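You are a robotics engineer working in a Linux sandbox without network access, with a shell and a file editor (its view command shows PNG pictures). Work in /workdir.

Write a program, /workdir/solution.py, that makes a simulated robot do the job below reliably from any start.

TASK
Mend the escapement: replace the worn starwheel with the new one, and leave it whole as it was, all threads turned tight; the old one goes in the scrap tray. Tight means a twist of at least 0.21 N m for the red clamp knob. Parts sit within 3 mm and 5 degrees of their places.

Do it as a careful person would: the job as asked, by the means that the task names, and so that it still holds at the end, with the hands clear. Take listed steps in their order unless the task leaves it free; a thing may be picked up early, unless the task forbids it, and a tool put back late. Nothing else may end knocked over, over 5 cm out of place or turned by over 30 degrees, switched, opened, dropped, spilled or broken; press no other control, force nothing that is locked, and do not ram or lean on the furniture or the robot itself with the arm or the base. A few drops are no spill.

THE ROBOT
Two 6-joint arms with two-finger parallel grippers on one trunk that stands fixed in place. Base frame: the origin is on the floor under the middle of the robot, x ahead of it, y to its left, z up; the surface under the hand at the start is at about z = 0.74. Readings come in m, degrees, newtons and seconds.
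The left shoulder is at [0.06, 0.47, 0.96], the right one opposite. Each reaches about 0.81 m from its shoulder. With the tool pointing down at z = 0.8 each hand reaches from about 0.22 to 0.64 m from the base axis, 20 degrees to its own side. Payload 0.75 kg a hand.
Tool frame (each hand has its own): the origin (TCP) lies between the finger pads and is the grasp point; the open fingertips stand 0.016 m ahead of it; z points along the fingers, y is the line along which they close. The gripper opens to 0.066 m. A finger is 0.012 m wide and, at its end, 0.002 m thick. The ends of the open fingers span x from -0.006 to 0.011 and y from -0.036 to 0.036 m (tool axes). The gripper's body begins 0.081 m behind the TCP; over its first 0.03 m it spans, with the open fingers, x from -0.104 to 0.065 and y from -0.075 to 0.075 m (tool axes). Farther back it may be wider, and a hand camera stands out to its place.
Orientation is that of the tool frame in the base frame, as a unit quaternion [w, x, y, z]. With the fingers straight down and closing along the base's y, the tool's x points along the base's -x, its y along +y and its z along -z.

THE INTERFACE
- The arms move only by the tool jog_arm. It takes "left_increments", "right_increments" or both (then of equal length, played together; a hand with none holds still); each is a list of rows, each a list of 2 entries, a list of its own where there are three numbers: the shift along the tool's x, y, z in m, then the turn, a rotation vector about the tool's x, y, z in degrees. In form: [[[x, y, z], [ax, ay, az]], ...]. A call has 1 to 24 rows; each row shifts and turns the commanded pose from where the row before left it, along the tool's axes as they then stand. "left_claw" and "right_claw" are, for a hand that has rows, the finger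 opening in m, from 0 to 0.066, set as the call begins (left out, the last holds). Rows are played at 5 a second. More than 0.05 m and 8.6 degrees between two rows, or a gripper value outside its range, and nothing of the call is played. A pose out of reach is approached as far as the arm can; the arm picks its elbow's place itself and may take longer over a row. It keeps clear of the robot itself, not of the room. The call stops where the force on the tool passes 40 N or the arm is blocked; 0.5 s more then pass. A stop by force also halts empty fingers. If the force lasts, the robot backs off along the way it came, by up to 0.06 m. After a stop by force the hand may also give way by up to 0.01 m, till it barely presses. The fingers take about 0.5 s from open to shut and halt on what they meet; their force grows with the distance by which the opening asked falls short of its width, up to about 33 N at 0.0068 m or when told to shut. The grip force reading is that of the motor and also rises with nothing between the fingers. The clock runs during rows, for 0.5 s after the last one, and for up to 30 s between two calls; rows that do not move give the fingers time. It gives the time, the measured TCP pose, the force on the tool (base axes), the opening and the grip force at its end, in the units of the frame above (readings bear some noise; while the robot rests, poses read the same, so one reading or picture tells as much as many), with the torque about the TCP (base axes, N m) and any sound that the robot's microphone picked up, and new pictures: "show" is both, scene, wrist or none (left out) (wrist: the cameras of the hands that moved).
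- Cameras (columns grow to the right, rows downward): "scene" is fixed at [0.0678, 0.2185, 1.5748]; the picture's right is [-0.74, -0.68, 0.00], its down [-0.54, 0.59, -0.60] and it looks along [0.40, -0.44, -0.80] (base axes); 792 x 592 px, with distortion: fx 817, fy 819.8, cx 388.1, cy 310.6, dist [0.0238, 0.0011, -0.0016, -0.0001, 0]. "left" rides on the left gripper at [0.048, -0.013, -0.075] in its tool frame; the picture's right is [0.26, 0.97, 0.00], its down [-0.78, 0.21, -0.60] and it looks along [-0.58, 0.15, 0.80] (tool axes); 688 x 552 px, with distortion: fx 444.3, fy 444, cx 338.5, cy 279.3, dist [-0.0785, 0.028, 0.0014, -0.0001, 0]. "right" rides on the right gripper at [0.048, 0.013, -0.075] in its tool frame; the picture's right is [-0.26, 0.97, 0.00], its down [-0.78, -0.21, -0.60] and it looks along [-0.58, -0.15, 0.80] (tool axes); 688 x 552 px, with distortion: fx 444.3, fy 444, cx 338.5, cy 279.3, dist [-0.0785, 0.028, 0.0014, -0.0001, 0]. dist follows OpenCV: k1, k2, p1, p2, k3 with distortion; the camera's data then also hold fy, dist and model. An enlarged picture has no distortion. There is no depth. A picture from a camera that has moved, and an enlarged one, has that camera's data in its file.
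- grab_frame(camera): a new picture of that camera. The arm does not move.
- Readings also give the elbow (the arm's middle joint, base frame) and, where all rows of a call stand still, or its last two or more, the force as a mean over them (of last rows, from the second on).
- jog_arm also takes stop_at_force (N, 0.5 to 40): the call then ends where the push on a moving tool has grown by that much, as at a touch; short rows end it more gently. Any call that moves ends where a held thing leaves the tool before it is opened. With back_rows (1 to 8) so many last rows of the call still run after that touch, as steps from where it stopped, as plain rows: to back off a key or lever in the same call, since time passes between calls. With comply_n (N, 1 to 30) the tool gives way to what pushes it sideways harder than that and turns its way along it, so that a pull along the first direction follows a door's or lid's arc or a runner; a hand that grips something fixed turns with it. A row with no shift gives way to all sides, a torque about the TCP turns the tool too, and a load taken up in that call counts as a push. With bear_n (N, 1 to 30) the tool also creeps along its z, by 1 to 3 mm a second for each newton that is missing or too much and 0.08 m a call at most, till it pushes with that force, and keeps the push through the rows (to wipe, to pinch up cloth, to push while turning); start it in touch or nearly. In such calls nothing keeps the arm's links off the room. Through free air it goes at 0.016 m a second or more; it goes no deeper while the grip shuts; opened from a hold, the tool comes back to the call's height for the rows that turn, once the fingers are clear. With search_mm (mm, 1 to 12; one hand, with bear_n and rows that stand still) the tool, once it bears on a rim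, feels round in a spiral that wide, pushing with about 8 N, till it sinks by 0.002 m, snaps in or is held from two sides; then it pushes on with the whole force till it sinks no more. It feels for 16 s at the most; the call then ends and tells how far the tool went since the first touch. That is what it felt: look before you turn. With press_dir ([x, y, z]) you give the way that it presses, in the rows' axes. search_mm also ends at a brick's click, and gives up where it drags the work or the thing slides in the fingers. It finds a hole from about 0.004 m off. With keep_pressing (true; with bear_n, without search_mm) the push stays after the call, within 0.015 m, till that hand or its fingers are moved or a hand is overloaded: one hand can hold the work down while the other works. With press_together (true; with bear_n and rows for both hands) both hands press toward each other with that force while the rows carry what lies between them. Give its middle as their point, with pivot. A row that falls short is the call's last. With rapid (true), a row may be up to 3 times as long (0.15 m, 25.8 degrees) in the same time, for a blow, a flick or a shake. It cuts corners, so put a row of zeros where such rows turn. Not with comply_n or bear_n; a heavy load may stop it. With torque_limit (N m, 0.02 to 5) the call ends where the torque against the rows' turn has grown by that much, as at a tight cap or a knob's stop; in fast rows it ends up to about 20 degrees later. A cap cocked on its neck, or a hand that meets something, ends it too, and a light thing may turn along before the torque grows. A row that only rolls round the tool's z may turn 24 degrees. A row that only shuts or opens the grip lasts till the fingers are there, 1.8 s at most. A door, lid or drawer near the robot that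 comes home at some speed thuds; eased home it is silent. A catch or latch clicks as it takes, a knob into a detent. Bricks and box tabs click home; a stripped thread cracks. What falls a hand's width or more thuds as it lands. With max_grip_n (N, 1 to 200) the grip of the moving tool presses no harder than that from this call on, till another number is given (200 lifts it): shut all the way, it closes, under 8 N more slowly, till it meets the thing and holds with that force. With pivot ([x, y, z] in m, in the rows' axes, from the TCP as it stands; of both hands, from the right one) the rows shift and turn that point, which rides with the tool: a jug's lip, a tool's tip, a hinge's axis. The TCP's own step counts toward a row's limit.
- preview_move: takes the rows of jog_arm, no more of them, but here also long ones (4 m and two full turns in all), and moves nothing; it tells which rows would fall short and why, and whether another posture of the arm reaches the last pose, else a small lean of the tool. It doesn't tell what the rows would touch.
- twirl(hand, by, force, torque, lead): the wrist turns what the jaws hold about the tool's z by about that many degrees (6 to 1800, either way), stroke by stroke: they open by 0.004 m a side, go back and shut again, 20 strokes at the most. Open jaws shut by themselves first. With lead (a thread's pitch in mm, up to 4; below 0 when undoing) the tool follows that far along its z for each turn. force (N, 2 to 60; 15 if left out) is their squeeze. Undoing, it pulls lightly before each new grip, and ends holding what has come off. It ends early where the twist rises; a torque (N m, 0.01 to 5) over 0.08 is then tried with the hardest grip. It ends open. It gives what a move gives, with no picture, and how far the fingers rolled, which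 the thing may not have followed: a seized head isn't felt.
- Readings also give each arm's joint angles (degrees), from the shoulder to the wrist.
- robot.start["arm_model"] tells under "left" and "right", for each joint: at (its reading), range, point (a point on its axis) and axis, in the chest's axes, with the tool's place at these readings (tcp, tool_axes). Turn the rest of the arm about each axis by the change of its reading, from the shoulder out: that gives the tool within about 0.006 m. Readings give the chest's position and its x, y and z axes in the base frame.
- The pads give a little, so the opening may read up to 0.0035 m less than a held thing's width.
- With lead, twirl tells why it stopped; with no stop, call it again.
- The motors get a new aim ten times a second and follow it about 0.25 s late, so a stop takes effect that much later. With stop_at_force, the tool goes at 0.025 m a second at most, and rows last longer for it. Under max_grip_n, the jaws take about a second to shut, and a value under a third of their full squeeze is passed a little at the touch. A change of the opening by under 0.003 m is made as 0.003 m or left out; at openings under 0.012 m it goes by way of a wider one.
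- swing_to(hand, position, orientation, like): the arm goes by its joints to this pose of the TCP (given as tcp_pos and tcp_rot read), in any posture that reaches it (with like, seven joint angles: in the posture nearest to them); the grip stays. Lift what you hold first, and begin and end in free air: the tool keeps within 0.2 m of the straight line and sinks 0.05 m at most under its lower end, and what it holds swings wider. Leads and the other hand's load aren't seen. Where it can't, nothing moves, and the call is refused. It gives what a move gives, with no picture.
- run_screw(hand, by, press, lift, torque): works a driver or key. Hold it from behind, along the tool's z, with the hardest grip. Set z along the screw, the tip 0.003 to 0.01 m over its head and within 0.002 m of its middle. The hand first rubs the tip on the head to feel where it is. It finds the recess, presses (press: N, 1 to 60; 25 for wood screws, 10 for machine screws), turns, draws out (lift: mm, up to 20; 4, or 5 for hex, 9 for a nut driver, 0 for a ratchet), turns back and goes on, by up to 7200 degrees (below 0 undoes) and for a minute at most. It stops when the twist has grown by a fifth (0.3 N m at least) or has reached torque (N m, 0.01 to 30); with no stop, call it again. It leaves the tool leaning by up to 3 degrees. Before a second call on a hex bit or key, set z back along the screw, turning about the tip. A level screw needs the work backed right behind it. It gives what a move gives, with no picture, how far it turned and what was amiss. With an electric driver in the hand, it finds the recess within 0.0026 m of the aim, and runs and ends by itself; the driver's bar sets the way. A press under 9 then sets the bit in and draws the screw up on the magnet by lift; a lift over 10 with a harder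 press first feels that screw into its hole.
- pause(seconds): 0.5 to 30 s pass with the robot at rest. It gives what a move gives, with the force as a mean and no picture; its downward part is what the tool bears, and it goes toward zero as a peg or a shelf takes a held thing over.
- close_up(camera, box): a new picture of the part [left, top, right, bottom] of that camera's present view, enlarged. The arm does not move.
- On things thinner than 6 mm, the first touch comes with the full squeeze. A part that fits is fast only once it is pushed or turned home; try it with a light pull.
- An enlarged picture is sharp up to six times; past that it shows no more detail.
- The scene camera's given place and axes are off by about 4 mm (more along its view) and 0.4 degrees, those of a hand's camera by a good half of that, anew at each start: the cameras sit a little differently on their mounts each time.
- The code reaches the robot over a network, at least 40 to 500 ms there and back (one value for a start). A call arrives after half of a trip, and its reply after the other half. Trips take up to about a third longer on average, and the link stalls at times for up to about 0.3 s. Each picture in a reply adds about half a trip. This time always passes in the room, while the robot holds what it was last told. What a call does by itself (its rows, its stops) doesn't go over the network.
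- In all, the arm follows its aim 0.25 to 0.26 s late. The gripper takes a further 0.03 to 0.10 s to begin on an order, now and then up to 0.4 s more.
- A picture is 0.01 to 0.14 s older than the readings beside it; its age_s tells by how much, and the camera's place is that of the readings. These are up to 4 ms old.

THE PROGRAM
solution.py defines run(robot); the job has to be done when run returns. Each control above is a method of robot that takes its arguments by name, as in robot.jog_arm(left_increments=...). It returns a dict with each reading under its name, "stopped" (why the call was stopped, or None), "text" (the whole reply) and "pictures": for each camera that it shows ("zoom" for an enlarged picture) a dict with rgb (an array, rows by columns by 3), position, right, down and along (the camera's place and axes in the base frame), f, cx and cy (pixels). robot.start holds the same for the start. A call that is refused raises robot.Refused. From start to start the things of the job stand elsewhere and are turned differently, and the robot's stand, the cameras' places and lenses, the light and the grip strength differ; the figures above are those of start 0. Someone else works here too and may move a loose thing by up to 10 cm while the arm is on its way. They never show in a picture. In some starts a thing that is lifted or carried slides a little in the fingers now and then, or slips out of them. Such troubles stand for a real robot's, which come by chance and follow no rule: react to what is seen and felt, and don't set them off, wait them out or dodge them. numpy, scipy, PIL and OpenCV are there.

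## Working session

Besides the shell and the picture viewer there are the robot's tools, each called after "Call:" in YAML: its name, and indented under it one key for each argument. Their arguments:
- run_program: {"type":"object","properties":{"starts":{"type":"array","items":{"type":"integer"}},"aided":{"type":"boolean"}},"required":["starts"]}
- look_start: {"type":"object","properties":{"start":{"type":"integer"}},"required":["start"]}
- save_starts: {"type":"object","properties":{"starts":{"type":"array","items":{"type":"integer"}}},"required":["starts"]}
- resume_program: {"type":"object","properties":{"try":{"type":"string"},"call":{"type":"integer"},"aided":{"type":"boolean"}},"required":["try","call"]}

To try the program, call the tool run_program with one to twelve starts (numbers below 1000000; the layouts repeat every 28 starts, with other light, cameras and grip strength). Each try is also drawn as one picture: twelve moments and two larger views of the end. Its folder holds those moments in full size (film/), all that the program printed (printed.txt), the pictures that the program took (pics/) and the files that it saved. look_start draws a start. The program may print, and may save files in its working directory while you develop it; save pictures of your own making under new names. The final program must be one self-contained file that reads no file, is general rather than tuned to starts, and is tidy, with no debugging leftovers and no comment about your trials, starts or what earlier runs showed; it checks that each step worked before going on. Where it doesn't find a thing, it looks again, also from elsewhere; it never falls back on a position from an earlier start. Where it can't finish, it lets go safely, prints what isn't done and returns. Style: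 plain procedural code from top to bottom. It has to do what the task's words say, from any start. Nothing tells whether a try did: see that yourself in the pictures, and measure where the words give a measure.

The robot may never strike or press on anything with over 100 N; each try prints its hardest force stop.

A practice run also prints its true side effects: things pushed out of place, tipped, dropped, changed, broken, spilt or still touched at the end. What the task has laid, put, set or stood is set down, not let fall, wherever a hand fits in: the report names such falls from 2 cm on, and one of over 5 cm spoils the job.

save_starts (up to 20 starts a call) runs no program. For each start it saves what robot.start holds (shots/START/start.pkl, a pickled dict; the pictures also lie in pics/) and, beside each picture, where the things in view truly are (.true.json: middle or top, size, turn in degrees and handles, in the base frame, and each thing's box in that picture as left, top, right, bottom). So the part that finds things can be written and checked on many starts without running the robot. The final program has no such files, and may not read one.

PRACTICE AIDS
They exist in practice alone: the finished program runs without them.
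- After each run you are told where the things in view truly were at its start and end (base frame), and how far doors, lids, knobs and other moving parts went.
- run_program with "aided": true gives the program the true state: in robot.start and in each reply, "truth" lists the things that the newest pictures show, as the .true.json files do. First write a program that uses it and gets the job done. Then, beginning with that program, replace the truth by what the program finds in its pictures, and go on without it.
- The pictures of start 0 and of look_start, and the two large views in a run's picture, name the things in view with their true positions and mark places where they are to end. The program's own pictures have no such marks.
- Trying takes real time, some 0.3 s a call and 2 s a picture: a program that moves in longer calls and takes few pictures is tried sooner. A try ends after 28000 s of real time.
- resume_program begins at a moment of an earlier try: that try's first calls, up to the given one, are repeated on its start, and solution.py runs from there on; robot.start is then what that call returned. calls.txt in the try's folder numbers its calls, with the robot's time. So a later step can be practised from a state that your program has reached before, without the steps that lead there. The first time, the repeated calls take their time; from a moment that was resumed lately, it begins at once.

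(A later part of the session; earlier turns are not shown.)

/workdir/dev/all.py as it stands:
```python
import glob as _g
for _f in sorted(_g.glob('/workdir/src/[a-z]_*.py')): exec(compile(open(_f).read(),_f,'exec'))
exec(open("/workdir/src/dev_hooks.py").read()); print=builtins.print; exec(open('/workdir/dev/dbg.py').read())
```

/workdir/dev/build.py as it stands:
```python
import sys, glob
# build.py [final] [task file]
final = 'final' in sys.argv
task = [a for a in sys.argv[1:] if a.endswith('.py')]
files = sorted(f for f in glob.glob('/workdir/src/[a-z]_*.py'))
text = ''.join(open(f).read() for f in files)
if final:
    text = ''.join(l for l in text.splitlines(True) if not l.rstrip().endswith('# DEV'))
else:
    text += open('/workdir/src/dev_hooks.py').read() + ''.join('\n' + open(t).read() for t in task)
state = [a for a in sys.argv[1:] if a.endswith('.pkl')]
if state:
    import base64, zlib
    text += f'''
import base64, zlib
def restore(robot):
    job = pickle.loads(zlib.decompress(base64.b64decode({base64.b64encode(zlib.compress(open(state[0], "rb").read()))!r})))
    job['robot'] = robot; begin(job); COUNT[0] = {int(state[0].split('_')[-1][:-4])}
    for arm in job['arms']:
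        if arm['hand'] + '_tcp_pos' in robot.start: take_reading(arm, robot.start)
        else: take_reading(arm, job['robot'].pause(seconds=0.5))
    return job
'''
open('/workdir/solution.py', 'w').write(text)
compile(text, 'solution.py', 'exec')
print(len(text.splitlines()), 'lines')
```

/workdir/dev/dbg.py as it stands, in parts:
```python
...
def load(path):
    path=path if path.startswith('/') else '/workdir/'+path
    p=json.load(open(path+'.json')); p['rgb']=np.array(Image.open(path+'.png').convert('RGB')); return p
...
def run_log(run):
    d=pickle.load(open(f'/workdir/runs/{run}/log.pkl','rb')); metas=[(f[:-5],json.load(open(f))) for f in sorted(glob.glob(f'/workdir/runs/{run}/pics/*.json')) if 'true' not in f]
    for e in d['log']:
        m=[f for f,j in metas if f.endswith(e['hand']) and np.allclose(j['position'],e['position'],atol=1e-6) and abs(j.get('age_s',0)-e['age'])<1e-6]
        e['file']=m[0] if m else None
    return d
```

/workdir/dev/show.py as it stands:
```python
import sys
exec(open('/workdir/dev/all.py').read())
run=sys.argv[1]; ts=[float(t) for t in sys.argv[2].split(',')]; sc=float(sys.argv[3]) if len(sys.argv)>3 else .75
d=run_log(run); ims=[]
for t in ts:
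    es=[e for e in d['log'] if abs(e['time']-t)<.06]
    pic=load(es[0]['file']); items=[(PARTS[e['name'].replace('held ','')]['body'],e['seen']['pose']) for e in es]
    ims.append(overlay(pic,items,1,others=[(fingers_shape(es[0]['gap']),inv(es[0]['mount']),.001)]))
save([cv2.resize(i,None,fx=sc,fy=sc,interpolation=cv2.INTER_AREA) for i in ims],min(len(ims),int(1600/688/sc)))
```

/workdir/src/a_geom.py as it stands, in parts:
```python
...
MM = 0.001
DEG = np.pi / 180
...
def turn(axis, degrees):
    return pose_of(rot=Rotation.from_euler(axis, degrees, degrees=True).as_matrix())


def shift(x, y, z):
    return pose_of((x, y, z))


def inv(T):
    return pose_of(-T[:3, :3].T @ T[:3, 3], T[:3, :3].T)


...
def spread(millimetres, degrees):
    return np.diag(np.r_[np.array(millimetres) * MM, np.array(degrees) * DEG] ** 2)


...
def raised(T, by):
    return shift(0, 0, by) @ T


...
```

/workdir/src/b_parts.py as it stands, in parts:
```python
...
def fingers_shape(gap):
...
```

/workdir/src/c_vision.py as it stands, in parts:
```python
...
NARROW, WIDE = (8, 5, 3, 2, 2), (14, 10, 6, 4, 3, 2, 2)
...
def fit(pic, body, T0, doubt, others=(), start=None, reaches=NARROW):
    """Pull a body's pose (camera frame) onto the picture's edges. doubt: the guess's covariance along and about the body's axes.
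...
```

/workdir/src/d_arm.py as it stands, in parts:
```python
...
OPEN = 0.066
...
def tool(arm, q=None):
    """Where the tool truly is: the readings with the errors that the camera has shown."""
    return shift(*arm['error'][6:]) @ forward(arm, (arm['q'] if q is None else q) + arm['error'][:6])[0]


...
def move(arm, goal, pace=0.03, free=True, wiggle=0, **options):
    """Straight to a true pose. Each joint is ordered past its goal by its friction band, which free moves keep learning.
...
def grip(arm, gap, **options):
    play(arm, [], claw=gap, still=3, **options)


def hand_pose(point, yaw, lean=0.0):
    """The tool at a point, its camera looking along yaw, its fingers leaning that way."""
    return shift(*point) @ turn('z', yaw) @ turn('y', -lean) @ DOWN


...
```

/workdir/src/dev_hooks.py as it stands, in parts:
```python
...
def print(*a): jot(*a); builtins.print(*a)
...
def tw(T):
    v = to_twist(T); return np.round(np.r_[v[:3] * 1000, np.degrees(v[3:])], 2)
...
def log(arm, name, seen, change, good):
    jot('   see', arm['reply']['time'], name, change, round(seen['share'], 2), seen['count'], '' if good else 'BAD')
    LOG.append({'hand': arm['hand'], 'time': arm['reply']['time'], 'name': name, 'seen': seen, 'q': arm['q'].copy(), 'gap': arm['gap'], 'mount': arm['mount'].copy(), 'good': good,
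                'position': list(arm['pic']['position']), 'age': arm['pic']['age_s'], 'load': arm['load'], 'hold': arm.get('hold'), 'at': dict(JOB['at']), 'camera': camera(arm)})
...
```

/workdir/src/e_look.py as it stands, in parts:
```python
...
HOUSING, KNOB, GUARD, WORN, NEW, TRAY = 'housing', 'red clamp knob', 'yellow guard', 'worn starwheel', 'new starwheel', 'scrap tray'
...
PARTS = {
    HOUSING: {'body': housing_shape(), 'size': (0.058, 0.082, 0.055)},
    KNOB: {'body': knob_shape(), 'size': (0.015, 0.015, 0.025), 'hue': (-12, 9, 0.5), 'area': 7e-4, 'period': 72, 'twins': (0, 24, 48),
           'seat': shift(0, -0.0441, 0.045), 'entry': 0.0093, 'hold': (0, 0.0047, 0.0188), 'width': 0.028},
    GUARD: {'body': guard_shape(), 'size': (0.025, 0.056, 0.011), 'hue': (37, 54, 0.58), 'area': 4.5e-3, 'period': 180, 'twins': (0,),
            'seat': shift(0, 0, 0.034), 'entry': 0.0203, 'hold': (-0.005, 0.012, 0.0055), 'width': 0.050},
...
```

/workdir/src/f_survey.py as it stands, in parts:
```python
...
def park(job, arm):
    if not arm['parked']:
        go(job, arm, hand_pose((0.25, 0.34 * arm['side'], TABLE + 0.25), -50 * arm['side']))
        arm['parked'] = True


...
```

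```bash
cd /workdir; grep -n -m1 -B16 -A14 "not in the fingers" runs/014_start14/notes.txt | cut -c1-190; echo; echo START16; awk '/PLAN worn/{c++} c>=1' runs/014_start16/notes.txt | head -90 | cut -c1-190
```

```text
163-   see 309.1 new starwheel [-0.2   0.23  0.4   0.22 -0.03  0.  ] 0.69 128 
164-      miss [-0.97  1.11 -0.69] [ 0.43  0.17 -0.43]
165-   see 313.1 housing [ 0.42 -0.1   0.07 -0.08 -0.03 -0.04] 0.78 236 
166-   see 313.1 new starwheel [-0.03  0.16  0.25  0.2  -0.08  0.08] 0.6 104 
167-      miss [-0.78  0.48 -0.36] [0.14 0.17 0.09]
168-   see 316.9 housing [ 0.45 -0.03  0.19  0.   -0.06 -0.03] 0.91 110 
169-   see 316.9 new starwheel [-0.15  0.52  0.5   0.23 -0.05  0.18] 0.62 98 
170-   grasp miss [-0.7   0.43  0.36]
171-   gripped t 319.4 tool [304.77  85.29 765.04] J [56.6, 36.6, 0.0, 95.7, -0.6, 47.2, -0.9] F [-0.7, 2.2, 4.0] [-0.11, 0.02, 0.01] gap 0.0206 33.2
172-   lifted t 320.5 tool [303.57  86.58 767.57] J [56.6, 36.3, 0.0, 95.7, -0.6, 48.1, -0.9] F [1.2, -2.1, -3.3] [0.03, 0.03, 0.0] gap 0.0206 32.8
173-   lifted t 321.8 tool [304.28  85.33 775.73] J [56.7, 35.3, 0.0, 95.7, -0.6, 48.7, -0.9] F [1.2, -2.0, -3.1] [-0.11, -0.04, -0.01] gap 0.0206 33.3
174-   see 322.9 housing [-0.   -0.29 -0.29  0.01  0.01 -0.04] 0.66 85 
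175-   see 322.9 held new starwheel [ 0.22  0.45  0.51  0.75  0.01 -0.01] 0.74 98 
176-===== new starwheel held call 155 housing:388,11,740,0 scrap:523,-160,740,108 red:282,13,740,15 yellow:272,-88,740,1 worn:526,-159,744,-27
177-   see 329.2 housing [-3.06  0.45  0.31 -0.07  0.12  0.05] 0.75 116 
178-   see 329.2 held new starwheel [-0.29  0.25  2.74  3.09  0.44 45.26] 0.32 38 BAD
179:Trying again: the new starwheel is not in the fingers as it should be.
180-===== setback call 159 housing:388,11,740,0 scrap:523,-160,740,108 red:282,13,740,15 yellow:272,-88,740,1 worn:526,-159,744,-27
181-   see 336.4 housing [ 1.79 -1.38  0.47 -0.15  0.    0.12] 0.95 131 
182-   see 336.4 held new starwheel [ 0.13  0.28 -0.52 -1.05 -1.11  1.48] 0.32 40 BAD
183-Trying again: the new starwheel is not in the fingers as it should be.
184-===== setback call 163 housing:388,11,740,0 scrap:523,-160,740,108 red:282,13,740,15 yellow:272,-88,740,1 worn:526,-159,744,-27
185-   see 341.2 housing [-0.09  0.13 -0.09 -0.01  0.05  0.03] 0.96 130 
186-   see 341.2 held new starwheel [ 0.15  0.28 -0.55 -0.97 -1.1   1.5 ] 0.33 40 BAD
187-Trying again: the new starwheel is not in the fingers as it should be.
188-===== setback call 166 housing:388,11,740,0 scrap:523,-160,740,108 red:282,13,740,15 yellow:272,-88,740,1 worn:526,-159,744,-27
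189-   see 345.9 housing [ 0.52  0.21  0.14 -0.03  0.01  0.08] 0.92 123 
190-   see 345.9 held new starwheel [ 0.1   0.3  -0.43 -1.11 -1.03  1.33] 0.34 43 BAD
191-Trying again: the new starwheel is not in the fingers as it should be.
192-===== setback call 169 housing:388,11,740,0 scrap:523,-160,740,108 red:282,13,740,15 yellow:272,-88,740,1 worn:526,-159,744,-27
193-   see 350.6 housing [-0.59 -0.26 -0.3   0.01  0.04 -0.07] 0.94 121 

START16
PLAN worn starwheel in the tray right 54.527 15 [ 496.68 -165.24  744.      0.      0.    102.78]
   mount right [ 3.12  0.73 -2.9   0.01 -0.11 -0.15] 0.938 122
   see 216.9 housing [ 3.13  8.87  5.27 -0.62 -2.31 -1.7 ] 0.5 79 BAD
   see 216.9 worn starwheel [-3.86 -1.75  8.88  0.86 -0.02 44.68] 0.19 28 BAD
Trying again: the worn starwheel is not where it was.
===== setback call 119 housing:438,60,740,0 worn:438,60,766,0 new:506,245,740,35 scrap:497,-165,740,103 red:332,58,740,61 yellow:322,158,740,1
   !! 225.4 left stopped in row 3 (right hand): the force on the tool passed its limit at 40 N (the readings are from after the stop); the commanded pose is now the measured one ['stops so f
Trying again: the left hand met something on its way.
===== setback call 124 housing:438,60,740,0 worn:438,60,766,0 new:506,245,740,35 scrap:497,-165,740,103 red:332,58,740,61 yellow:322,158,740,1
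   !! 226.6 left None ['stops so far: 1, the hardest at 40 N']
   !! 227.6 left None ['stops so far: 1, the hardest at 40 N']
   !! 228.4 left None ['stops so far: 1, the hardest at 40 N']
   !! 229.6 left None ['stops so far: 1, the hardest at 40 N']
   mount left [ 0.87  1.29 -0.56 -0.11 -0.13  0.05] 0.993 143
   see 229.6 housing [-0.29 -0.21 -0.3  -0.1  -0.05  0.02] 0.97 376 
   spot worn starwheel [440.89  56.16 740.     0.     0.     0.  ] 0.0 0
   spot worn starwheel [436.39  62.44 772.06  -0.01  -0.61   0.93] 0.667 113
===== recovered call 128 housing:438,60,740,0 worn:436,62,772,1 new:506,245,740,35 scrap:497,-165,740,103 red:332,58,740,61 yellow:322,158,740,1
   !! 233.9 left None ['stops so far: 1, the hardest at 40 N']
   spot new starwheel [505.87 244.79 742.81   0.19   0.07  35.37] 0.702 149
   spot scrap tray [ 494.9  -157.23  751.29    0.62   -0.16  103.02] 0.753 143
   spot red clamp knob [331.39  61.44 743.31  -0.29   0.08  17.07] 0.23 29
   spot yellow guard [322.66 156.32 738.64  -0.19  -0.16   0.7 ] 0.927 248
PLAN worn starwheel in the tray right 54.738 15 [ 496.68 -165.24  744.      0.      0.    102.78]
   !! 238.8 right None ['stops so far: 1, the hardest at 40 N']
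   !! 240.2 right None ['stops so far: 1, the hardest at 40 N']
   mount right [ 3.14  0.73 -2.97 -0.03 -0.15 -0.21] 0.938 122
   see 240.2 housing [ 5.56 16.9  10.14  3.56 -1.62  0.12] 0.69 119 
   see 240.2 worn starwheel [ 2.24  0.69 -2.8  -2.7  -0.12 -1.27] 0.56 77 
   !! 243.4 right None ['stops so far: 1, the hardest at 40 N']
      miss [-3.19 16.67  6.44] [ 2.47 -1.36  0.39]
   !! 244.2 right None ['stops so far: 1, the hardest at 40 N']
      miss [-16.05  -0.16 -21.03] [-1.2   1.62  0.24]
   !! 246.2 right None ['stops so far: 1, the hardest at 40 N']
      miss [ 5.63 10.42 -7.77] [-2.22  2.18  0.57]
   !! 247.8 right None ['stops so far: 1, the hardest at 40 N']
      miss [-16.42   5.37 -27.37] [-1.2   0.05  1.52]
   !! 248.6 right None ['stops so far: 1, the hardest at 40 N']
   see 248.6 housing [ 0.06  2.13 -2.38 -0.94 -0.56  0.05] 0.68 127 
   see 248.6 worn starwheel [ 0.6   2.66 -5.75  0.18  0.61 -0.09] 0.9 73 
   !! 250.1 right None ['stops so far: 1, the hardest at 40 N']
      miss [-13.94  13.66 -48.25] [-1.84  0.32  1.3 ]
   !! 251.2 right None ['stops so far: 1, the hardest at 40 N']
      miss [ -6.13  11.33 -36.13] [-0.94 -0.19  0.59]
   !! 253.1 right None ['stops so far: 1, the hardest at 40 N']
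      miss [16.12 37.91 23.59] [ 2.01 -1.12  0.03]
   !! 254.3 right None ['stops so far: 1, the hardest at 40 N']
      miss [  6.07  -0.79 -37.45] [-2.01 -0.23 -0.22]
   !! 255.1 right None ['stops so far: 1, the hardest at 40 N']
   see 255.1 housing [ 1.27  5.2  -4.36 -1.24 -0.21 -0.53] 0.96 227 
   see 255.1 worn starwheel [ 0.58 -3.42  4.44 -0.45 -0.51 46.78] 0.55 79 
   !! 257.5 right None ['stops so far: 1, the hardest at 40 N']
      miss [27.61 29.58  4.22] [ 3.89 -5.22 -1.39]
   !! 259.4 right None ['stops so far: 1, the hardest at 40 N']
      miss [  0.27  14.78 -28.78] [-0.82  0.62  0.99]
   !! 260.3 right None ['stops so far: 1, the hardest at 40 N']
      miss [  0.5   15.05 -26.2 ] [-0.71  0.58  0.87]
   !! 262.1 right stopped in row 5 (right hand): the force on the tool passed its limit at 40 N (the readings are from after the stop); the commanded pose is now the measured one ['stops so 
      miss [11.53 29.58  0.24] [-1.25  1.86 -2.28]
   !! 262.9 right None ['stops so far: 2, the hardest at 40 N']
   see 262.9 housing [-1.41 -3.57  1.03  0.08 -0.26  0.22] 0.74 144 
   see 262.9 worn starwheel [-3.05  0.49 -1.99  1.48 -2.6  44.18] 0.92 78 
   grasp miss [ 7.76 22.42 -0.76]
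Trying again: the fingers did not get round the worn starwheel.
===== setback call 147 housing:438,60,740,0 worn:437,60,766,91 new:506,245,740,35 scrap:497,-165,740,103 red:332,58,740,61 yellow:322,158,740,1
   !! 264.9 right None ['stops so far: 2, the hardest at 40 N']
   !! 266.7 right None ['stops so far: 2, the hardest at 40 N']
   !! 270.0 right None ['stops so far: 2, the hardest at 40 N']
   !! 273.2 left None ['stops so far: 2, the hardest at 40 N']
   !! 274.0 left None ['stops so far: 2, the hardest at 40 N']
   !! 275.1 left None ['stops so far: 2, the hardest at 40 N']
   mount left [ 0.89  1.28 -0.63 -0.12 -0.13  0.04] 0.972 140
   see 275.1 housing [ 0.13 -0.06  0.04  0.08  0.02 -0.04] 0.89 362 
   spot worn starwheel [442.18  56.51 740.     0.     0.     0.  ] 0.0 0
   spot worn starwheel [ 526.25 -143.71  752.31   -2.58   -0.07   32.65] 0.209 47
   spot worn starwheel [435.44  62.2  772.86  -0.11  -0.58   0.75] 0.647 110
===== recovered call 153 housing:438,60,740,0 worn:435,62,773,91 new:506,245,740,35 scrap:497,-165,740,103 red:332,58,740,61 yellow:322,158,740,1
   !! 280.3 left None ['stops so far: 2, the hardest at 40 N']
   spot new starwheel [505.86 244.79 742.84   0.11   0.09  35.35] 0.697 149
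   spot scrap tray [ 496.58 -165.11  744.62    0.42   -0.13  102.68] 1.0 190
   spot yellow guard [322.53 157.42 739.89  -0.04  -0.13   0.6 ] 0.83 226
PLAN worn starwheel in the tray right 54.794 15 [ 496.68 -165.24  744.      0.      0.    102.78]
   !! 287.3 right None ['stops so far: 2, the hardest at 40 N']
   !! 288.9 right None ['stops so far: 2, the hardest at 40 N']
   !! 290.3 right None ['stops so far: 2, the hardest at 40 N']
   mount right [ 3.15  0.73 -2.99 -0.05 -0.16 -0.23] 0.885 115
   see 290.3 housing [ 1.21 -0.65 -0.36 -0.28 -0.23 -0.1 ] 0.99 205 
   see 290.3 worn starwheel [-3.88 -1.31 -5.39 -0.32  0.79 43.5 ] 0.5 85 BAD
Trying again: the worn starwheel is not where it was.
===== setback call 158 housing:438,60,740,0 worn:435,62,773,91 new:506,245,740,35 scrap:497,-165,740,103 red:332,58,740,61 yellow:322,158,740,1
```

```bash
cd /workdir; sed -n 116,126p runs/014_start16/calls.txt | cut -c1-250; python - <<'E'
exec(open('/workdir/dev/all.py').read())
d=pickle.load(open('runs/014_start16/log.pkl','rb'))
for c in d['calls']:
    if 205<c['time']<245: print(c['hand'],c['time'],c['q']/DEG, None if c['aim'] is None else c['aim'][:3,3]*1000,c['force'],(c['stopped'] or '')[:40])
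E
python dev/show.py 014_start14 322.9,329.2,336.4
```

```text
116 206.7 s grab_frame
117 214.6 s jog_arm
118 215.5 s jog_arm
119 216.9 s jog_arm
120 219.0 s jog_arm
121 220.5 s jog_arm
122 221.4 s jog_arm
123 224.2 s jog_arm
124 225.4 s jog_arm
125 226.6 s jog_arm
126 227.6 s jog_arm
left 206.6 [ 30.34 -23.71 125.55   1.84  78.58 -19.1 ] [251.44 352.34 997.12] [3.2, -1.7, 0.2] 
right 214.6 [54.94 60.25 28.81 -0.19 78.15  0.2 ] [425.96  49.08 867.8 ] [-3.5, -6.4, -0.4] 
right 215.5 [54.59 68.84 13.81 -0.2  81.98  0.1 ] [441.    59.55 849.57] [-3.2, -4.0, 3.0] 
right 216.9 [54.51 69.33 13.54 -0.2  81.65  0.1 ] [441.    59.55 849.57] [-1.9, -1.8, 0.0] 
right 219.0 [54.5  69.95 12.42 -0.2  82.28  0.1 ] [441.    59.55 849.57] [-0.1, -0.1, 0.4] 
right 220.5 [54.39 67.28 11.84 -0.   85.49  0.1 ] [438.27  56.38 900.89] [-0.1, 0.7, -1.6] 
right 221.4 [54.38 62.07 20.39 -0.1  81.8   0.  ] [ 247.63 -343.68  992.37] [-2.8, -2.2, 0.0] 
left 224.2 [43.45 30.17 75.95  1.52 75.38 -0.7 ] [425.73  91.9  886.07] [-8.9, 11.5, 4.3] 
left 225.4 [43.63 31.08 77.12  1.61 74.12 -1.  ] [428.62  71.2  840.85] [-1.8, 1.7, -2.0] stopped in row 3 (right hand): the force
left 226.6 [43.63 31.06 77.09  1.61 74.11 -1.  ] [405.8 133.1 892.9] [0.6, 0.2, -0.7] 
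left 227.6 [43.64 34.77 68.62  1.41 78.73 -0.2 ] [415.58 109.32 932.33] [-5.9, 9.0, -4.3] 
left 228.4 [43.54 38.79 65.92  1.32 77.02  1.3 ] [419.69  80.63 871.22] [-4.2, 10.3, 3.7] 
left 229.6 [43.55 38.94 65.78  1.32 77.02  1.2 ] [419.69  80.63 871.22] [-4.3, 10.6, 2.5] 
left 233.9 [ 32.14 -25.68 124.08   2.03  81.87 -21.2 ] [ 248.71  338.   1011.94] [2.6, -1.3, 1.7] 
right 238.8 [50.15 63.32 16.58 -0.81 84.25  1.8 ] [ 433.02 -133.3  1010.16] [-0.9, -2.0, 0.5] 
right 240.2 [50.16 63.38 16.24 -0.71 84.49  1.8 ] [ 433.02 -133.3  1010.16] [-3.1, -3.9, -0.3] 
right 243.4 [54.53 63.59 29.33 -1.49 72.95  0.3 ] [ 391.9  -112.75  937.52] [-1.6, -2.5, 1.3] 
right 244.2 [54.55 68.78 14.42 -1.71 77.94 -0.1 ] [402.16 -90.96 957.49] [-2.5, -4.3, 2.7] 
```

View /tmp/a.png

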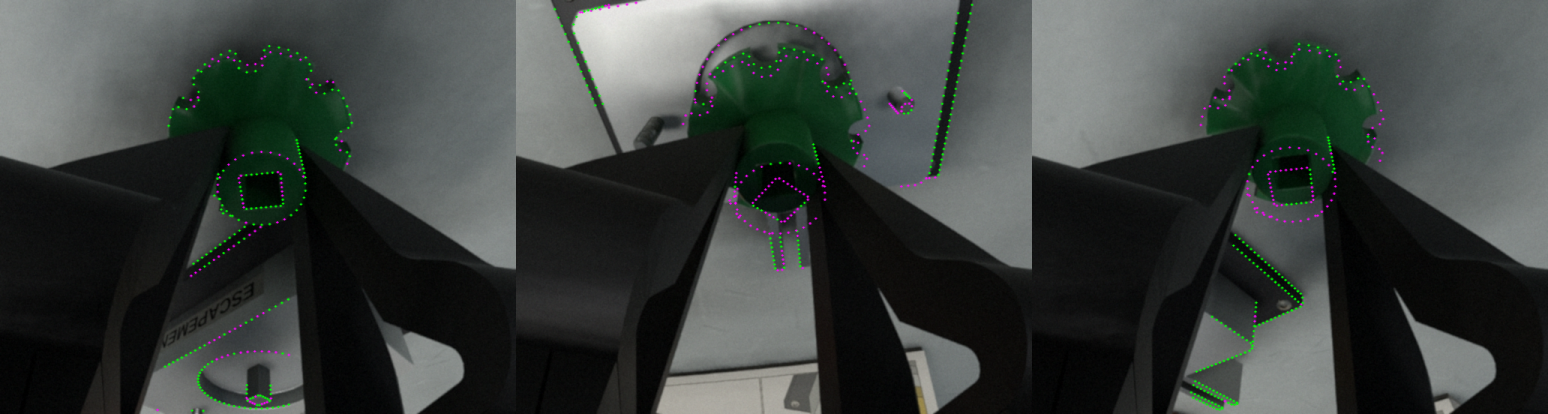

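```bash
cd /workdir; cat > /tmp/task.py <<'E'
def run(robot):
    job = restore(robot)
    arm = job['arms'][1]
    grip(arm, OPEN); print(arm['reply']['text'][:900])
    move(arm, raised(tool(arm), 0.04), pace=0.012); print(arm['reply']['text'][:900])
    park(job, arm); print(arm['reply']['text'][:1200]); print(arm['reply'].keys())
    r = arm['reply']
    r = robot.swing_to(hand='right', position=[0.25, -0.34, 0.99], orientation=Rotation.from_matrix(hand_pose((0,0,0), 50)[:3,:3]).as_quat()[[3,0,1,2]].tolist())
    print(r['text'][:900])
E
python dev/build.py /tmp/task.py runs/014_start16/state_119.pkl
```

```text
1365 lines
```

Call:
resume_program:
  try: "014_start16"
  call: 119
  aided: true

```text
start 16: the program ran to its end; ended at 224 s after 4 calls; force stops 0; side effects: none; picture: runs/015_start16/film.png
truly, at the start (base frame, m): new starwheel middle [0.51, 0.25, 0.755], turned 35.0 degrees; yellow guard middle [0.44, 0.07, 0.779], turned -90.0 degrees; red clamp knob middle [0.44, 0.026, 0.797], turned -90.0 degrees; worn starwheel middle [0.44, 0.07, 0.781], turned -90.0 degrees; scrap top [0.498, -0.157, 0.744], turned -78.0 degrees; scrap tray middle [0.498, -0.157, 0.754], turned -78.0 degrees; blue gripper unit middle [0.529, -0.415, 0.765], turned 98.0 degrees
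truly, at the end (base frame, m): new starwheel middle [0.51, 0.25, 0.755], turned 35.0 degrees; yellow guard middle [0.326, 0.167, 0.746], turned -90.0 degrees; red clamp knob middle [0.336, 0.067, 0.752], turned -29.0 degrees; worn starwheel middle [0.44, 0.07, 0.781], turned -90.0 degrees; scrap top [0.498, -0.157, 0.744], turned -78.0 degrees; blue gripper unit middle [0.529, -0.415, 0.765], turned 98.0 degrees; scrap tray middle [0.498, -0.157, 0.754], turned -78.0 degrees; blue gripper unit middle [0.531, -0.515, 0.765], turned -82.0 degrees; black star knob middle [0.62, -0.415, 0.75], turned -90.0 degrees
ip_force: 0.0
left_joint angles: [30.3, -24.1, 0.0, 126.0, 1.8, 78.8, -18.8]
left_elbow: [0.0011, 0.504, 1.2582]
right_tcp_pos: [0.4359, 0.0566, 0.8871]
right_tcp_rot: [0.122, -0.452, 0.882, 0.062]
right_force: [4.1, 5.3, -1.7]
right_wrist_torque: [-0.04, 0.02, 0.03]
right_finger_gap: 0.0659
right_grip_force: 0.0
right_joint angles: [54.5, 64.2, 0.0, 17.5, -0.2, 82.6, 0.2]
right_elbow: [0.2321, -0.2291, 1.0371]
right joints allow a turn about the tool's z of: [0.0, 0.0]
chest position: [-0.0, 0.0001, 0.9599]
chest axes: [[1.0, 0.0, 0.0], [0.0, 1.0, 0.0], [0.0, 0.0, 1.0]]
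time: 223.4
left_tcp_pos: [0.2496, 0.352, 0.9967]
left_tcp_rot: [-0.007, 0.412, 0.911, -0.015]
left_force: [1.4, -0.5, 0.0]
left_wrist_torque: [-0.04, -0.03, -0.02]
left_finger_gap: 0.0644
left_grip_force: 0.0
left_joint angles: [30.3, -24.1, 0.0, 126.0, 1.8, 78.8, -18.8]
left_elbow: [0.0011, 0.504, 1.2582]
right_tcp_pos: [0.2541, -0.3359, 0.9952]
right_tcp_rot: [0.006, -0.421, 0.907, 0.006]
right_force: [2.8, 1.6, 0.6]
right_wrist_torque: [0.1, -0.05, 0.0]
right_finger_gap: 0.0659
right_grip_force: 0.1
right_joint angles: [34.2, -22.5, 0.0, 125.0, 0.5, 76.8, -15.7]
right_elbow: [0.011, -0.504, 1.26]
right joints allow a turn about the tool's z of: [190.0, -160.0]
chest position: [-0.0, 0.0001, 0.9599]
chest axes: [[1.0, 0.0, 0.0], [0.0, 1.0, 0.0], [0.0, 0.0, 1.0]]
dict_keys(['stopped', 'text', 'time', 'left_tcp_pos', 'left_tcp_rot', 'left_force', 'left_wrist_torque', 'left_finger_gap', 'left_grip_force', 'left_joint angles', 'left_elbow', 'right_tcp_pos', 'right_tcp_rot', 'right_force', 'right_wrist_torque', 'right_finger_gap', 'right_grip_force', 'right_joint angles', 'right_elbow', "right joints allow a turn about the tool's z of", 'chest position', 'chest axes', 'truth', 'pictures'])
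time: 224.2
left_tcp_pos: [0.2496, 0.352, 0.9968]
left_tcp_rot: [-0.007, 0.412, 0.911, -0.015]
left_force: [0.2, -0.3, 0.2]
left_wrist_torque: [-0.03, 0.0, 0.04]
left_finger_gap: 0.0644
left_grip_force: 0.3
left_joint angles: [30.3, -24.1, 0.0, 126.0, 1.8, 78.8, -18.8]
left_elbow: [0.0011, 0.504, 1.2582]
right_tcp_pos: [0.2497, -0.3399, 0.9893]
right_tcp_rot: [-0.004, -0.422, 0.907, 0.002]
right_force: [1.5, 0.9, 1.8]
right_wrist_torque: [-0.03, 0.06, -0.01]
right_finger_gap: 0.0659
right_grip_force: 0.0
right_joint angles: [34.2, -22.5, 0.0, 126.2, 0.3, 76.8, -15.8]
right_elbow: [0.0099, -0.504, 1.2599]
chest position: [-0.0, 0.0001, 0.9599]
chest axes: [[1.0, 0.0, 0.0], [0.0, 1.0, 0.0], [0.0, 0.0, 1.0]]
```

```bash
cd /workdir; python - <<'E'
exec(open('/workdir/dev/all.py').read())
d=pickle.load(open('runs/014_start16/log.pkl','rb'))
aim=[c['aim'] for c in d['calls'] if abs(c['time']-220.5)<.01][0]
open('/tmp/task.py','w').write(f'''
def short(r): print(r['stopped'], [l for l in r['text'].split('\\n') if not l.startswith(('left', 'chest'))])
def run(robot):
    job = restore(robot)
    arm = job['arms'][1]; arm['aim'] = np.array({aim.tolist()})
    park(job, arm); short(arm['reply'])
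    short(robot.pause(seconds=1))
''')
E
python dev/build.py /tmp/task.py runs/014_start16/state_119.pkl
```

```text
1363 lines
```

Call:
resume_program:
  try: "014_start16"
  call: 121

```text
start 16: the program ran to its end; ended at 223 s after 2 calls; force stops 0; side effects: none; picture: runs/016_start16/film.png
truly, at the start (base frame, m): new starwheel middle [0.51, 0.25, 0.755], turned 35.0 degrees; yellow guard middle [0.44, 0.07, 0.779], turned -90.0 degrees; red clamp knob middle [0.44, 0.026, 0.797], turned -90.0 degrees; worn starwheel middle [0.44, 0.07, 0.781], turned -90.0 degrees; scrap top [0.498, -0.157, 0.744], turned -78.0 degrees; scrap tray middle [0.498, -0.157, 0.754], turned -78.0 degrees; blue gripper unit middle [0.529, -0.415, 0.765], turned 98.0 degrees
truly, at the end (base frame, m): new starwheel middle [0.51, 0.25, 0.755], turned 35.0 degrees; yellow guard middle [0.326, 0.167, 0.746], turned -90.0 degrees; red clamp knob middle [0.336, 0.067, 0.752], turned -29.0 degrees; worn starwheel middle [0.44, 0.07, 0.781], turned -90.0 degrees; scrap tray middle [0.498, -0.157, 0.754], turned -78.0 degrees; leaflet middle [0.778, -0.056, 0.873], turned -107.0 degrees
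None ['time: 221.3', 'right_tcp_pos: [0.4359, 0.0542, 0.8974]', 'right_tcp_rot: [0.124, -0.452, 0.881, 0.063]', 'right_force: [-2.6, -4.2, -0.7]', 'right_wrist_torque: [0.13, -0.02, 0.04]', 'right_finger_gap: 0.0511', 'right_grip_force: 0.0', 'right_joint angles: [54.4, 61.8, 0.0, 20.5, -0.1, 81.7, 0.0]', 'right_elbow: [0.23, -0.2319, 1.0488]', 'right hand out of reach, approached as far as the arm can: row 1 (row 1: joint 2, 3 at its end (1 is at the shoulder); short by 0.022 m and 1.0 degrees)', "right joints allow a turn about the tool's z of: [170.0, -170.0]"]
None ['time: 222.9', 'right_tcp_pos: [0.4359, 0.0541, 0.903]', 'right_tcp_rot: [0.127, -0.452, 0.881, 0.064]', 'right_force: [-4.7, -5.6, -0.7]', 'right_mean force: [-4.59, -6.04, -0.21]', 'right_wrist_torque: [0.13, -0.03, 0.0]', 'right_finger_gap: 0.0511', 'right_grip_force: 0.0', 'right_joint angles: [54.4, 61.5, 0.0, 20.1, -0.1, 82.2, 0.0]', 'right_elbow: [0.2301, -0.2331, 1.0509]']
```

```bash
cd /workdir; cat > /tmp/t.py <<'E'
exec(open('/workdir/dev/all.py').read())
import time
d=run_log('014_start14')
for t in (322.9,329.2,336.4):
    e=[e for e in d['log'] if abs(e['time']-t)<.06 and e['name'].startswith('held')][0]
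    pic=load(e['file']); T0=inv(e['mount'])@e['hold']; others=[(fingers_shape(e['gap']),inv(e['mount']),.001)]
    res=[]; t0=time.time()
    for dz in (0,4,8):
      for dx in (-4,0,4):
        for a in (-20,-10,0,10,20):
            H=shift(dx*MM,0,dz*MM)@shift(0,0,.008)@turn('y',a)@shift(0,0,-.008)@e['hold']
            s=fit(pic,PARTS[NEW]['body'],inv(e['mount'])@H,spread([4]*3,[6]*3),others,None,WIDE)
            res.append((s['count'],round(s['share'],2),dx,dz,a,tw(e['mount']@s['pose']@inv(e['hold']))))
    res.sort(key=lambda r:-r[0]); print(t,time.time()-t0,tw(e['hold']))
    for r in res[:5]: print('  ',r)
for c in d['calls']:
    if 319<c['time']<340:
        print(c['time'],c['gap'],[ (x['centre'],x['tilt']) for x in (c['truth'] or []) if x['name']==NEW])
E
python /tmp/t.py
```

```text
322.9 1.70084810256958 [   3.48   -0.01   25.02 -148.8  -101.05    0.2 ]
   (101, 0.76, -4, 4, 10, array([ 0.12,  0.18, -0.36,  0.32,  0.91,  0.  ]))
   (101, 0.75, 0, 8, 10, array([ 0.09,  0.19, -0.31,  0.32,  0.98, -0.01]))
   (101, 0.75, 0, 8, 20, array([ 0.06,  0.2 , -0.25,  0.34,  1.11, -0.02]))
   (100, 0.74, 0, 0, -10, array([ 0.2 ,  0.16, -0.48,  0.32,  0.66,  0.05]))
   (100, 0.77, 0, 4, 10, array([ 0.12,  0.18, -0.36,  0.32,  0.94,  0.  ]))
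329.2 1.6098709106445312 [   3.97    0.03   24.51 -148.27 -100.71    0.85]
   (71, 0.54, -4, 8, -10, array([-0.35,  0.28,  5.88,  0.14, -0.16, -1.01]))
   (70, 0.52, -4, 4, -10, array([-0.31,  0.26,  5.81,  0.16, -0.22, -0.98]))
   (70, 0.52, 0, 4, -10, array([-0.28,  0.25,  5.76,  0.18, -0.2 , -0.95]))
   (69, 0.51, 0, 8, 0, array([-0.42,  0.28,  5.99,  0.15,  0.28, -1.05]))
   (68, 0.51, 0, 0, -10, array([-0.23,  0.23,  5.67,  0.18, -0.28, -0.92]))
336.4 1.6677508354187012 [   3.97    0.03   24.51 -148.27 -100.71    0.85]
   (98, 0.73, 0, 4, -10, array([ 0.03,  0.04,  9.27, -0.21,  0.45, -1.06]))
   (98, 0.73, 4, 4, 10, array([ 0.01,  0.01,  9.28, -0.3 ,  0.63, -1.1 ]))
   (97, 0.72, 4, 0, -10, array([ 0.07,  0.03,  9.21, -0.18,  0.42, -1.05]))
   (97, 0.72, 4, 4, -10, array([ 0.05,  0.03,  9.23, -0.22,  0.45, -1.06]))
   (97, 0.72, 4, 4, 0, array([ 0.03,  0.02,  9.26, -0.25,  0.54, -1.09]))
319.4 0.0206 [([0.307, 0.097, 0.755], 0)]
320.5 0.0206 [([0.306, 0.099, 0.757], 1)]
321.8 0.0206 [([0.307, 0.098, 0.765], 0)]
322.9 0.0206 [([0.307, 0.098, 0.766], 0)]
324.9 0.0206 [([0.305, 0.098, 0.821], 0)]
327.1 0.0206 [([0.391, 0.021, 0.816], 1)]
328.2 0.0206 [([0.392, 0.02, 0.805], 1)]
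329.2 0.0206 [([0.392, 0.02, 0.805], 1)]
331.8 0.0206 [([0.393, 0.02, 0.82], 1)]
334.0 0.0206 [([0.354, 0.157, 0.816], 1)]
335.3 0.0206 [([0.353, 0.158, 0.771], 0)]
336.4 0.0206 [([0.353, 0.158, 0.77], 0)]
338.9 0.0206 [([0.353, 0.159, 0.788], 0)]
```

```bash
cd /workdir; echo START17; grep -n -m1 -B18 "did not get round the yellow" runs/014_start17/notes.txt | cut -c1-170;  grep -n -m1 -B24 -A8 "did not get round the red" runs/014_start17/notes.txt | cut -c1-170; grep -n -B8 -A30 "red clamp knob is not where" runs/014_start17/notes.txt | cut -c1-170
```

```text
START17
89-      miss [3.77 2.64 9.15] [ 0.53 -0.22 -0.51]
90-      miss [ 3.23  1.74 -0.91] [ 0.18 -0.06 -0.5 ]
91-      miss [ 2.02  2.41 -6.3 ] [ 0.07  0.01 -0.07]
92-   see 180.4 housing [-0.67 -0.28 -1.64 -0.12  0.11  0.06] 0.96 209 
93-   see 180.4 yellow guard [-0.07  0.05 -0.12 -0.02  0.   -0.04] 0.99 165 
94-      miss [1.52 2.58 1.07] [ 0.26 -0.15 -0.27]
95-      miss [ 2.29  3.75 -2.86] [ 0.57 -0.31 -0.09]
96-      miss [ 2.88  3.54 -3.78] [ 0.63 -0.23 -0.18]
97-      miss [2.16 7.77 8.96] [ 1.45 -0.8  -0.19]
98-   see 188.1 housing [-0.61 -0.37  1.04  0.09  0.01 -0.07] 0.98 180 
99-   see 188.1 yellow guard [-0.14 -0.25  0.11  0.07  0.02 -0.09] 0.98 163 
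100-      miss [1.9  4.46 1.22] [ 1.04 -0.4  -0.16]
101-      miss [1.91 2.74 1.45] [ 0.65 -0.17  0.66]
102-      miss [ 2.41  4.28 -3.37] [ 1.   -0.5  -0.47]
103-      miss [ 0.47 -0.73 -4.2 ] [-0.43  0.04 -0.36]
104-   see 194.7 housing [-0.14  0.03  0.06  0.05 -0.06 -0.01] 0.96 161 
105-   see 194.7 yellow guard [-0.11 -0.1  -0.01  0.09  0.02 -0.06] 0.94 146 
106-   grasp miss [ 0.27 -0.85 -4.45]
107:Trying again: the fingers did not get round the yellow guard.
290-   see 416.5 housing [0.44 0.47 0.43 0.02 0.02 0.05] 0.93 202 
291-   see 416.5 yellow guard [-0.   -0.32 -0.09  0.01  0.01  0.25] 1.0 161 
292-===== yellow guard on the housing call 257 housing:341,54,740,-0 scrap:452,-113,740,118 red:233,50,740,151 worn:455,-111,744,-18 new:341,54,766,90 yellow:341,54,774,-
293-   spot red clamp knob [234.35  46.71 737.05  -0.48   0.27  74.83] 0.962 127
294-   spot red clamp knob [654.97  40.24 737.13  -0.41   0.25  31.8 ] 0.333 43
295-PLAN red clamp knob on the housing left -67.609 0 [340.9    9.98 785.     0.     0.    -0.02]
296-   mount left [-0.02  3.36 -1.74  0.03 -0.28  0.02] 0.822 106
297-   see 427.1 housing [ 0.51 -2.11  0.86 -0.51 -0.75 -0.27] 0.93 170 
298-   see 427.1 red clamp knob [-0.2   0.16  0.42  0.07 -0.17  0.69] 0.93 102 
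299-      miss [-0.96  0.55  2.23] [0.27 0.08 0.23]
300-   see 429.9 housing [ 0.19 -0.27 -0.57 -0.01 -0.1  -0.04] 0.89 125 
301-   see 429.9 red clamp knob [ 0.39  0.1   0.64  0.08 -0.15 -0.49] 0.96 107 
302-      miss [-0.94  0.11 -5.53] [ 0.26  0.17 -0.27]
303-      miss [-0.85  1.96 -2.42] [-0.    0.13  0.42]
304-      miss [-0.7   0.65 -1.53] [-0.08 -0.16  0.26]
305-   see 435.0 housing [ 0.35 -0.45 -0.44  0.04 -0.04 -0.06] 0.88 113 
306-   see 435.0 red clamp knob [ 0.72 -0.17  0.68  0.03 -0.13 -0.34] 0.96 108 
307-      miss [ -1.26   1.43 -19.29] [0.33 0.09 0.01]
308-      miss [ -1.44   1.42 -18.49] [ 0.33  0.09 -0.01]
309-      miss [ -1.44   1.42 -18.29] [ 0.32  0.09 -0.01]
310-      miss [ -1.44   1.32 -18.19] [ 0.29  0.08 -0.01]
311-   see 439.4 housing [ 0.76 -0.84 -0.38 -0.   -0.03 -0.05] 0.91 111 
312-   see 439.4 red clamp knob [ 0.74 -0.35  0.67  0.05 -0.1   0.28] 0.95 109 
313-   grasp miss [ -1.09   1.14 -17.92]
314:Trying again: the fingers did not get round the red clamp knob.
315-===== setback call 274 housing:341,54,740,-0 scrap:452,-113,740,118 red:233,50,740,151 worn:455,-111,744,-18 new:341,54,766,90 yellow:341,54,774,-0
316-   mount left [ 0.04  3.35 -1.92  0.04 -0.29  0.03] 0.944 135
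317-   see 445.9 housing [ 0.37  0.39  0.01  0.03 -0.23  0.17] 0.86 270 
318-   spot red clamp knob [233.64  49.89 740.69   0.54   0.     6.53] 0.913 105
319-===== recovered call 279 housing:341,54,740,-0 scrap:452,-113,740,118 red:234,50,740,151 worn:455,-111,744,-18 new:341,54,766,90 yellow:341,54,774,-0
320-   spot red clamp knob [234.4   46.5  736.85  -0.49   0.21  74.98] 0.939 124
321-   spot red clamp knob [658.05  43.06 736.56  -0.05   0.22  44.62] 0.4 54
322-PLAN red clamp knob on the housing left -67.577 0 [340.9    9.98 785.     0.     0.    -0.02]
467-===== recovered call 393 housing:341,54,740,-0 scrap:452,-113,740,118 red:233,50,740,150 worn:455,-111,744,-18 new:341,54,766,90 yellow:341,54,774,-0
468-   spot scrap tray [ 451.92 -109.68  745.43    0.3     0.62  117.38] 1.0 149
469-   spot red clamp knob [234.33  46.77 737.07  -0.55   0.27  74.63] 0.939 124
470-   spot red clamp knob [655.13  40.1  737.08  -0.31   0.26  27.72] 0.333 43
471-PLAN red clamp knob on the housing left -67.631 0 [340.9    9.98 785.     0.     0.    -0.02]
472-   mount left [ 0.01  3.34 -1.92  0.04 -0.34  0.04] 0.961 124
473-   see 618.0 housing [ 0.47 -4.72  0.72 -0.47  0.88 -1.21] 0.94 233 
474-   see 618.0 red clamp knob [ 0. -0. -0.  0. -0.  0.] 0.0 0 BAD
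475:Trying again: the red clamp knob is not where it was.
476-===== setback call 398 housing:341,54,740,-0 scrap:452,-113,740,118 red:233,50,740,150 worn:455,-111,744,-18 new:341,54,766,90 yellow:341,54,774,-0
477-   mount left [ 0.05  3.37 -1.97  0.05 -0.35  0.04] 0.853 122
478-   see 626.4 housing [0.07 0.45 0.83 0.17 0.17 0.02] 0.9 221 
479-   spot red clamp knob [656.27  84.18 717.78   1.45  10.2   45.87] 0.803 106
480-===== recovered call 403 housing:341,54,740,-0 scrap:452,-113,740,118 red:656,84,718,118 worn:455,-111,744,-18 new:341,54,766,90 yellow:341,54,774,-0
481-   spot scrap tray [ 451.95 -109.84  745.31    0.4     0.66  117.37] 1.0 149
482-   mount left [ 0.02  3.35 -1.95  0.05 -0.35  0.04] 0.678 97
483-   see 641.2 housing [  48.44 -107.98   47.01   -4.42   -6.65   -2.42] 0.2 72 BAD
484-   mount right [-0.47  1.16 -0.45 -0.1  -0.16 -0.03] 1.0 143
485-   see 648.6 housing [ 0.36  2.61  1.72  0.48 -0.27 -0.08] 0.86 254 
486-   mount left [ 0.02  3.35 -1.92  0.05 -0.34  0.04] 0.804 115
487-   see 658.6 housing [ 0.  0.  0. -0.  0.  0.] 0.0 0 BAD
488-   mount right [-0.46  1.16 -0.47 -0.1  -0.16 -0.03] 0.986 141
489-   see 670.2 housing [ 0.  0.  0.  0. -0.  0.] 0.0 0 BAD
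490-   mount left [ 0.03  3.36 -1.93  0.05 -0.34  0.04] 0.979 140
491-   see 686.2 housing [ 0.  0.  0. -0.  0.  0.] 0.0 0 BAD
492-   mount right [-0.46  1.16 -0.48 -0.11 -0.16 -0.03] 0.979 140
493-   see 704.9 housing [-0.75 -1.73 -1.19 -0.23  0.27 -0.08] 0.92 353 
494-Stopped: there is no room within reach for the red clamp knob.
495-Not done: the red clamp knob is not tight on the housing.
```

```bash
cd /workdir; grep -n "PLAN\|=====" runs/014_start17/notes.txt | head -8 | cut -c1-170; grep -n -B10 -m1 "red clamp knob on the table call" runs/014_start17/notes.txt | cut -c1-150; python - <<'E'
exec(open('/workdir/dev/all.py').read())
d=pickle.load(open('runs/014_start17/log.pkl','rb'))
for c in d['calls']:
    if 433<c['time']<440 or 176<c['time']<195: print(c['hand'],c['time'],c['q']/DEG, None if c['aim'] is None else c['aim'][:3,3]*1000,c['force'],(c['stopped'] or '')[:40])
aim=[c['aim'] for c in d['calls'] if c['time']<439.5][-1]
open('/tmp/task.py','w').write(f'''
def short(r): print(r['stopped'], [l for l in r['text'].split('\\n') if not l.startswith(('right', 'chest', 'truth'))])
def run(robot):
    job = restore(robot)
    arm = job['arms'][0]
    move(arm, raised(tool(arm), -0.018), show='both'); short(arm['reply'])
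''')
E
python dev/build.py /tmp/task.py runs/014_start17/state_274.pkl
```

```text
4:PLAN red clamp knob on the table right 59.673 0 [230.    50.   740.     0.     0.    -0.02]
74:===== red clamp knob held call 77 housing:341,54,740,-0 yellow:341,54,774,-0 worn:341,54,766,-0 new:292,-67,740,65 scrap:452,-110,740,117
81:===== red clamp knob on the table call 86 housing:341,54,740,-0 yellow:341,54,774,-0 worn:341,54,766,-0 new:292,-67,740,65 scrap:452,-110,740,117 red:233,50,740,151
84:PLAN yellow guard on the table right 89.984 0 [ 240.   -170.    740.      0.      0.     -0.02]
108:===== setback call 107 housing:341,54,740,-0 yellow:341,54,774,-0 worn:341,54,766,-0 new:292,-67,740,65 scrap:452,-110,740,117 red:233,50,740,151
113:===== recovered call 112 housing:341,54,740,-0 yellow:340,54,774,-0 worn:341,54,766,-0 new:292,-67,740,65 scrap:452,-110,740,117 red:233,50,740,151
116:PLAN yellow guard on the table left -90.215 0 [380.   230.   740.     0.     0.    -0.02]
137:===== yellow guard held call 129 housing:341,54,740,-0 worn:341,54,766,-0 new:292,-67,740,65 scrap:452,-110,740,117 red:233,50,740,151
71-   lifted t 145.4 tool [340.78   8.47 824.04] J [59.8, 52.9, 0.0, 49.8, 3.2, 76.6, -159.6] F [1.2, 1.9, -2.0] [0.11, -0.07, -0.04] gap 0.027 33.7
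72-   see 146.2 housing [ 0.36 -0.51  0.18 -0.03 -0.04  0.03] 1.0 74 
73-   see 146.2 held red clamp knob [ 0.16 -0.13 -0.1  -0.13 -0.5   0.68] 0.84 89 
74-===== red clamp knob held call 77 housing:341,54,740,-0 yellow:341,54,774,-0 worn:341,54,766,-0 new:292,-67,740,65 scrap:452,-110,740,117
75-   see 154.1 housing [ 0.74  1.89  0.97  0.02 -0.11  0.12] 0.98 93 
76-   see 154.1 held red clamp knob [ 0.   -0.21  0.01 -0.41 -0.01  0.2 ] 0.82 87 
77-      miss [1.31 0.54 3.36] [-0.01  0.08  0.32]
78-      lower 0.004 [-0.7  -0.31  0.15] [-2.0, -6.8, 4.7]
79-   see 160.4 housing [ 0.18 -0.19  0.09 -0.06 -0.1   0.03] 0.87 113 
80-   see 160.4 red clamp knob [-2.38 -0.4   0.2   0.05 -0.07  0.43] 0.94 105 
81:===== red clamp knob on the table call 86 housing:341,54,740,-0 yellow:341,54,774,-0 worn:341,54,766,-0 new:292,-67,740,65 scrap:452,-110,740,117 r
right 176.1 [ 61.86  67.89  21.36   3.19  89.94 -28.4 ] [331.79  64.95 805.49] [-6.3, -12.5, 3.7] 
right 177.9 [ 61.85  67.8   19.6    3.22  91.4  -28.4 ] [332.89  62.93 808.63] [-3.8, -5.9, 3.5] 
right 179.5 [ 61.72  67.44  19.29   3.21  91.93 -28.1 ] [333.15  60.31 806.81] [-7.6, -15.3, 5.0] 
right 180.4 [ 61.7   67.71  18.94   3.2   92.15 -28.2 ] [333.15  60.31 806.81] [-4.3, -9.2, 5.2] 
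right 182.3 [ 61.68  68.28  21.83   3.29  88.97 -28.4 ] [333.7   61.66 789.21] [-4.8, -8.2, 4.3] 
right 184.0 [ 61.69  68.07  21.5    3.29  89.85 -28.2 ] [330.83  60.   788.82] [-9.8, -16.0, 4.6] 
right 185.6 [ 61.78  68.02  21.41   3.19  90.   -28.2 ] [330.33  59.02 786.99] [-9.2, -18.1, 6.1] 
right 187.3 [ 61.49  68.3   23.31   3.3   88.82 -28.5 ] [331.64  57.58 785.46] [-8.5, -15.2, 3.7] 
right 188.1 [ 61.5   68.4   22.63   3.3   89.25 -28.5 ] [331.64  57.58 785.46] [-4.8, -9.4, 5.0] 
right 189.1 [ 61.69  68.84  24.74   3.19  86.23 -28.2 ] [329.5   64.24 761.09] [-5.1, -9.0, 10.1] 
right 190.7 [ 61.77  68.79  24.88   3.19  85.68 -27.3 ] [331.58  64.43 765.65] [-5.4, -9.6, 11.1] 
right 192.3 [ 61.7   68.62  24.3    3.3   86.89 -28.5 ] [332.32  62.33 765.79] [-8.7, -17.2, 4.0] 
right 193.9 [ 61.7   68.64  24.1    3.5   85.56 -28.4 ] [332.88  67.18 764.93] [-10.1, -18.3, 4.8] 
right 194.7 [ 61.7   68.62  24.09   3.5   85.57 -28.4 ] [332.88  67.18 764.93] [-9.5, -17.5, 4.7] 
left 434.2 [67.03 31.7  98.82  1.31 47.41 -1.1 ] [229.03  60.61 788.22] [0.4, -2.8, -1.3] 
left 435.0 [67.03 31.7  98.82  1.31 47.41 -0.8 ] [229.03  60.61 788.22] [1.4, -3.4, -0.2] 
left 436.2 [67.02 32.14 99.02  1.31 46.4  -0.9 ] [227.06  63.36 759.22] [-0.4, 0.4, 1.5] 
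left 437.0 [67.   32.25 99.01  1.3  46.29 -0.9 ] [226.61  63.97 753.86] [-0.4, -0.6, 1.5] 
left 437.8 [67.   32.28 99.    1.3  46.28 -0.9 ] [226.09  64.38 748.6 ] [-0.2, 0.7, 1.7] 
left 438.6 [66.99 32.29 99.    1.3  46.3  -0.9 ] [225.61  64.71 743.56] [-0.2, 0.5, 1.6] 
left 439.4 [66.99 32.27 99.08  1.3  46.2  -0.9 ] [225.61  64.71 743.56] [-0.1, 0.6, 1.3] 
1362 lines
```

Call:
resume_program:
  try: "014_start17"
  call: 274

```text
start 17: the program ran to its end; ended at 440 s after 1 calls; force stops 0; side effects: none; picture: runs/017_start17/film.png
truly, at the start (base frame, m): new starwheel middle [0.292, -0.052, 0.755], turned 155.0 degrees; yellow guard middle [0.34, 0.07, 0.779], turned -90.0 degrees; red clamp knob middle [0.34, 0.026, 0.797], turned -90.0 degrees; worn starwheel middle [0.34, 0.07, 0.781], turned -90.0 degrees; scrap top [0.453, -0.097, 0.744], turned -62.0 degrees; scrap tray middle [0.453, -0.097, 0.754], turned -62.0 degrees
truly, at the end (base frame, m): new starwheel middle [0.34, 0.07, 0.781], turned 180.0 degrees; yellow guard middle [0.34, 0.07, 0.78], turned -90.0 degrees; red clamp knob middle [0.234, 0.066, 0.752], turned -12.0 degrees; worn starwheel middle [0.454, -0.096, 0.759], turned -108.0 degrees; scrap top [0.453, -0.097, 0.744], turned -62.0 degrees; scrap tray middle [0.453, -0.097, 0.754], turned -62.0 degrees; blue gripper unit middle [0.429, -0.415, 0.765], turned 98.0 degrees; blue gripper unit middle [0.431, -0.516, 0.765], turned -82.0 degrees; black star knob middle [0.52, -0.415, 0.75], turned -90.0 degrees; red clamp bar middle [0.52, -0.51, 0.746], turned -95.0 degrees; leaflet middle [0.666, -0.022, 0.873], turned -90.0 degrees
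None ['time: 440.2', 'left_tcp_pos: [0.231, 0.059, 0.7798]', 'left_tcp_rot: [0.015, 0.551, 0.834, -0.019]', 'left_force: [-0.6, 1.2, 1.1]', 'left_wrist_torque: [0.13, 0.06, 0.0]', 'left_finger_gap: 0.0425', 'left_grip_force: 0.0', 'left_joint angles: [67.0, 32.8, 0.0, 99.1, 1.3, 45.5, -0.9]', 'left_elbow: [0.1428, 0.2739, 1.1802]', "left joints allow a turn about the tool's z of: [170.0, -170.0]"]
```

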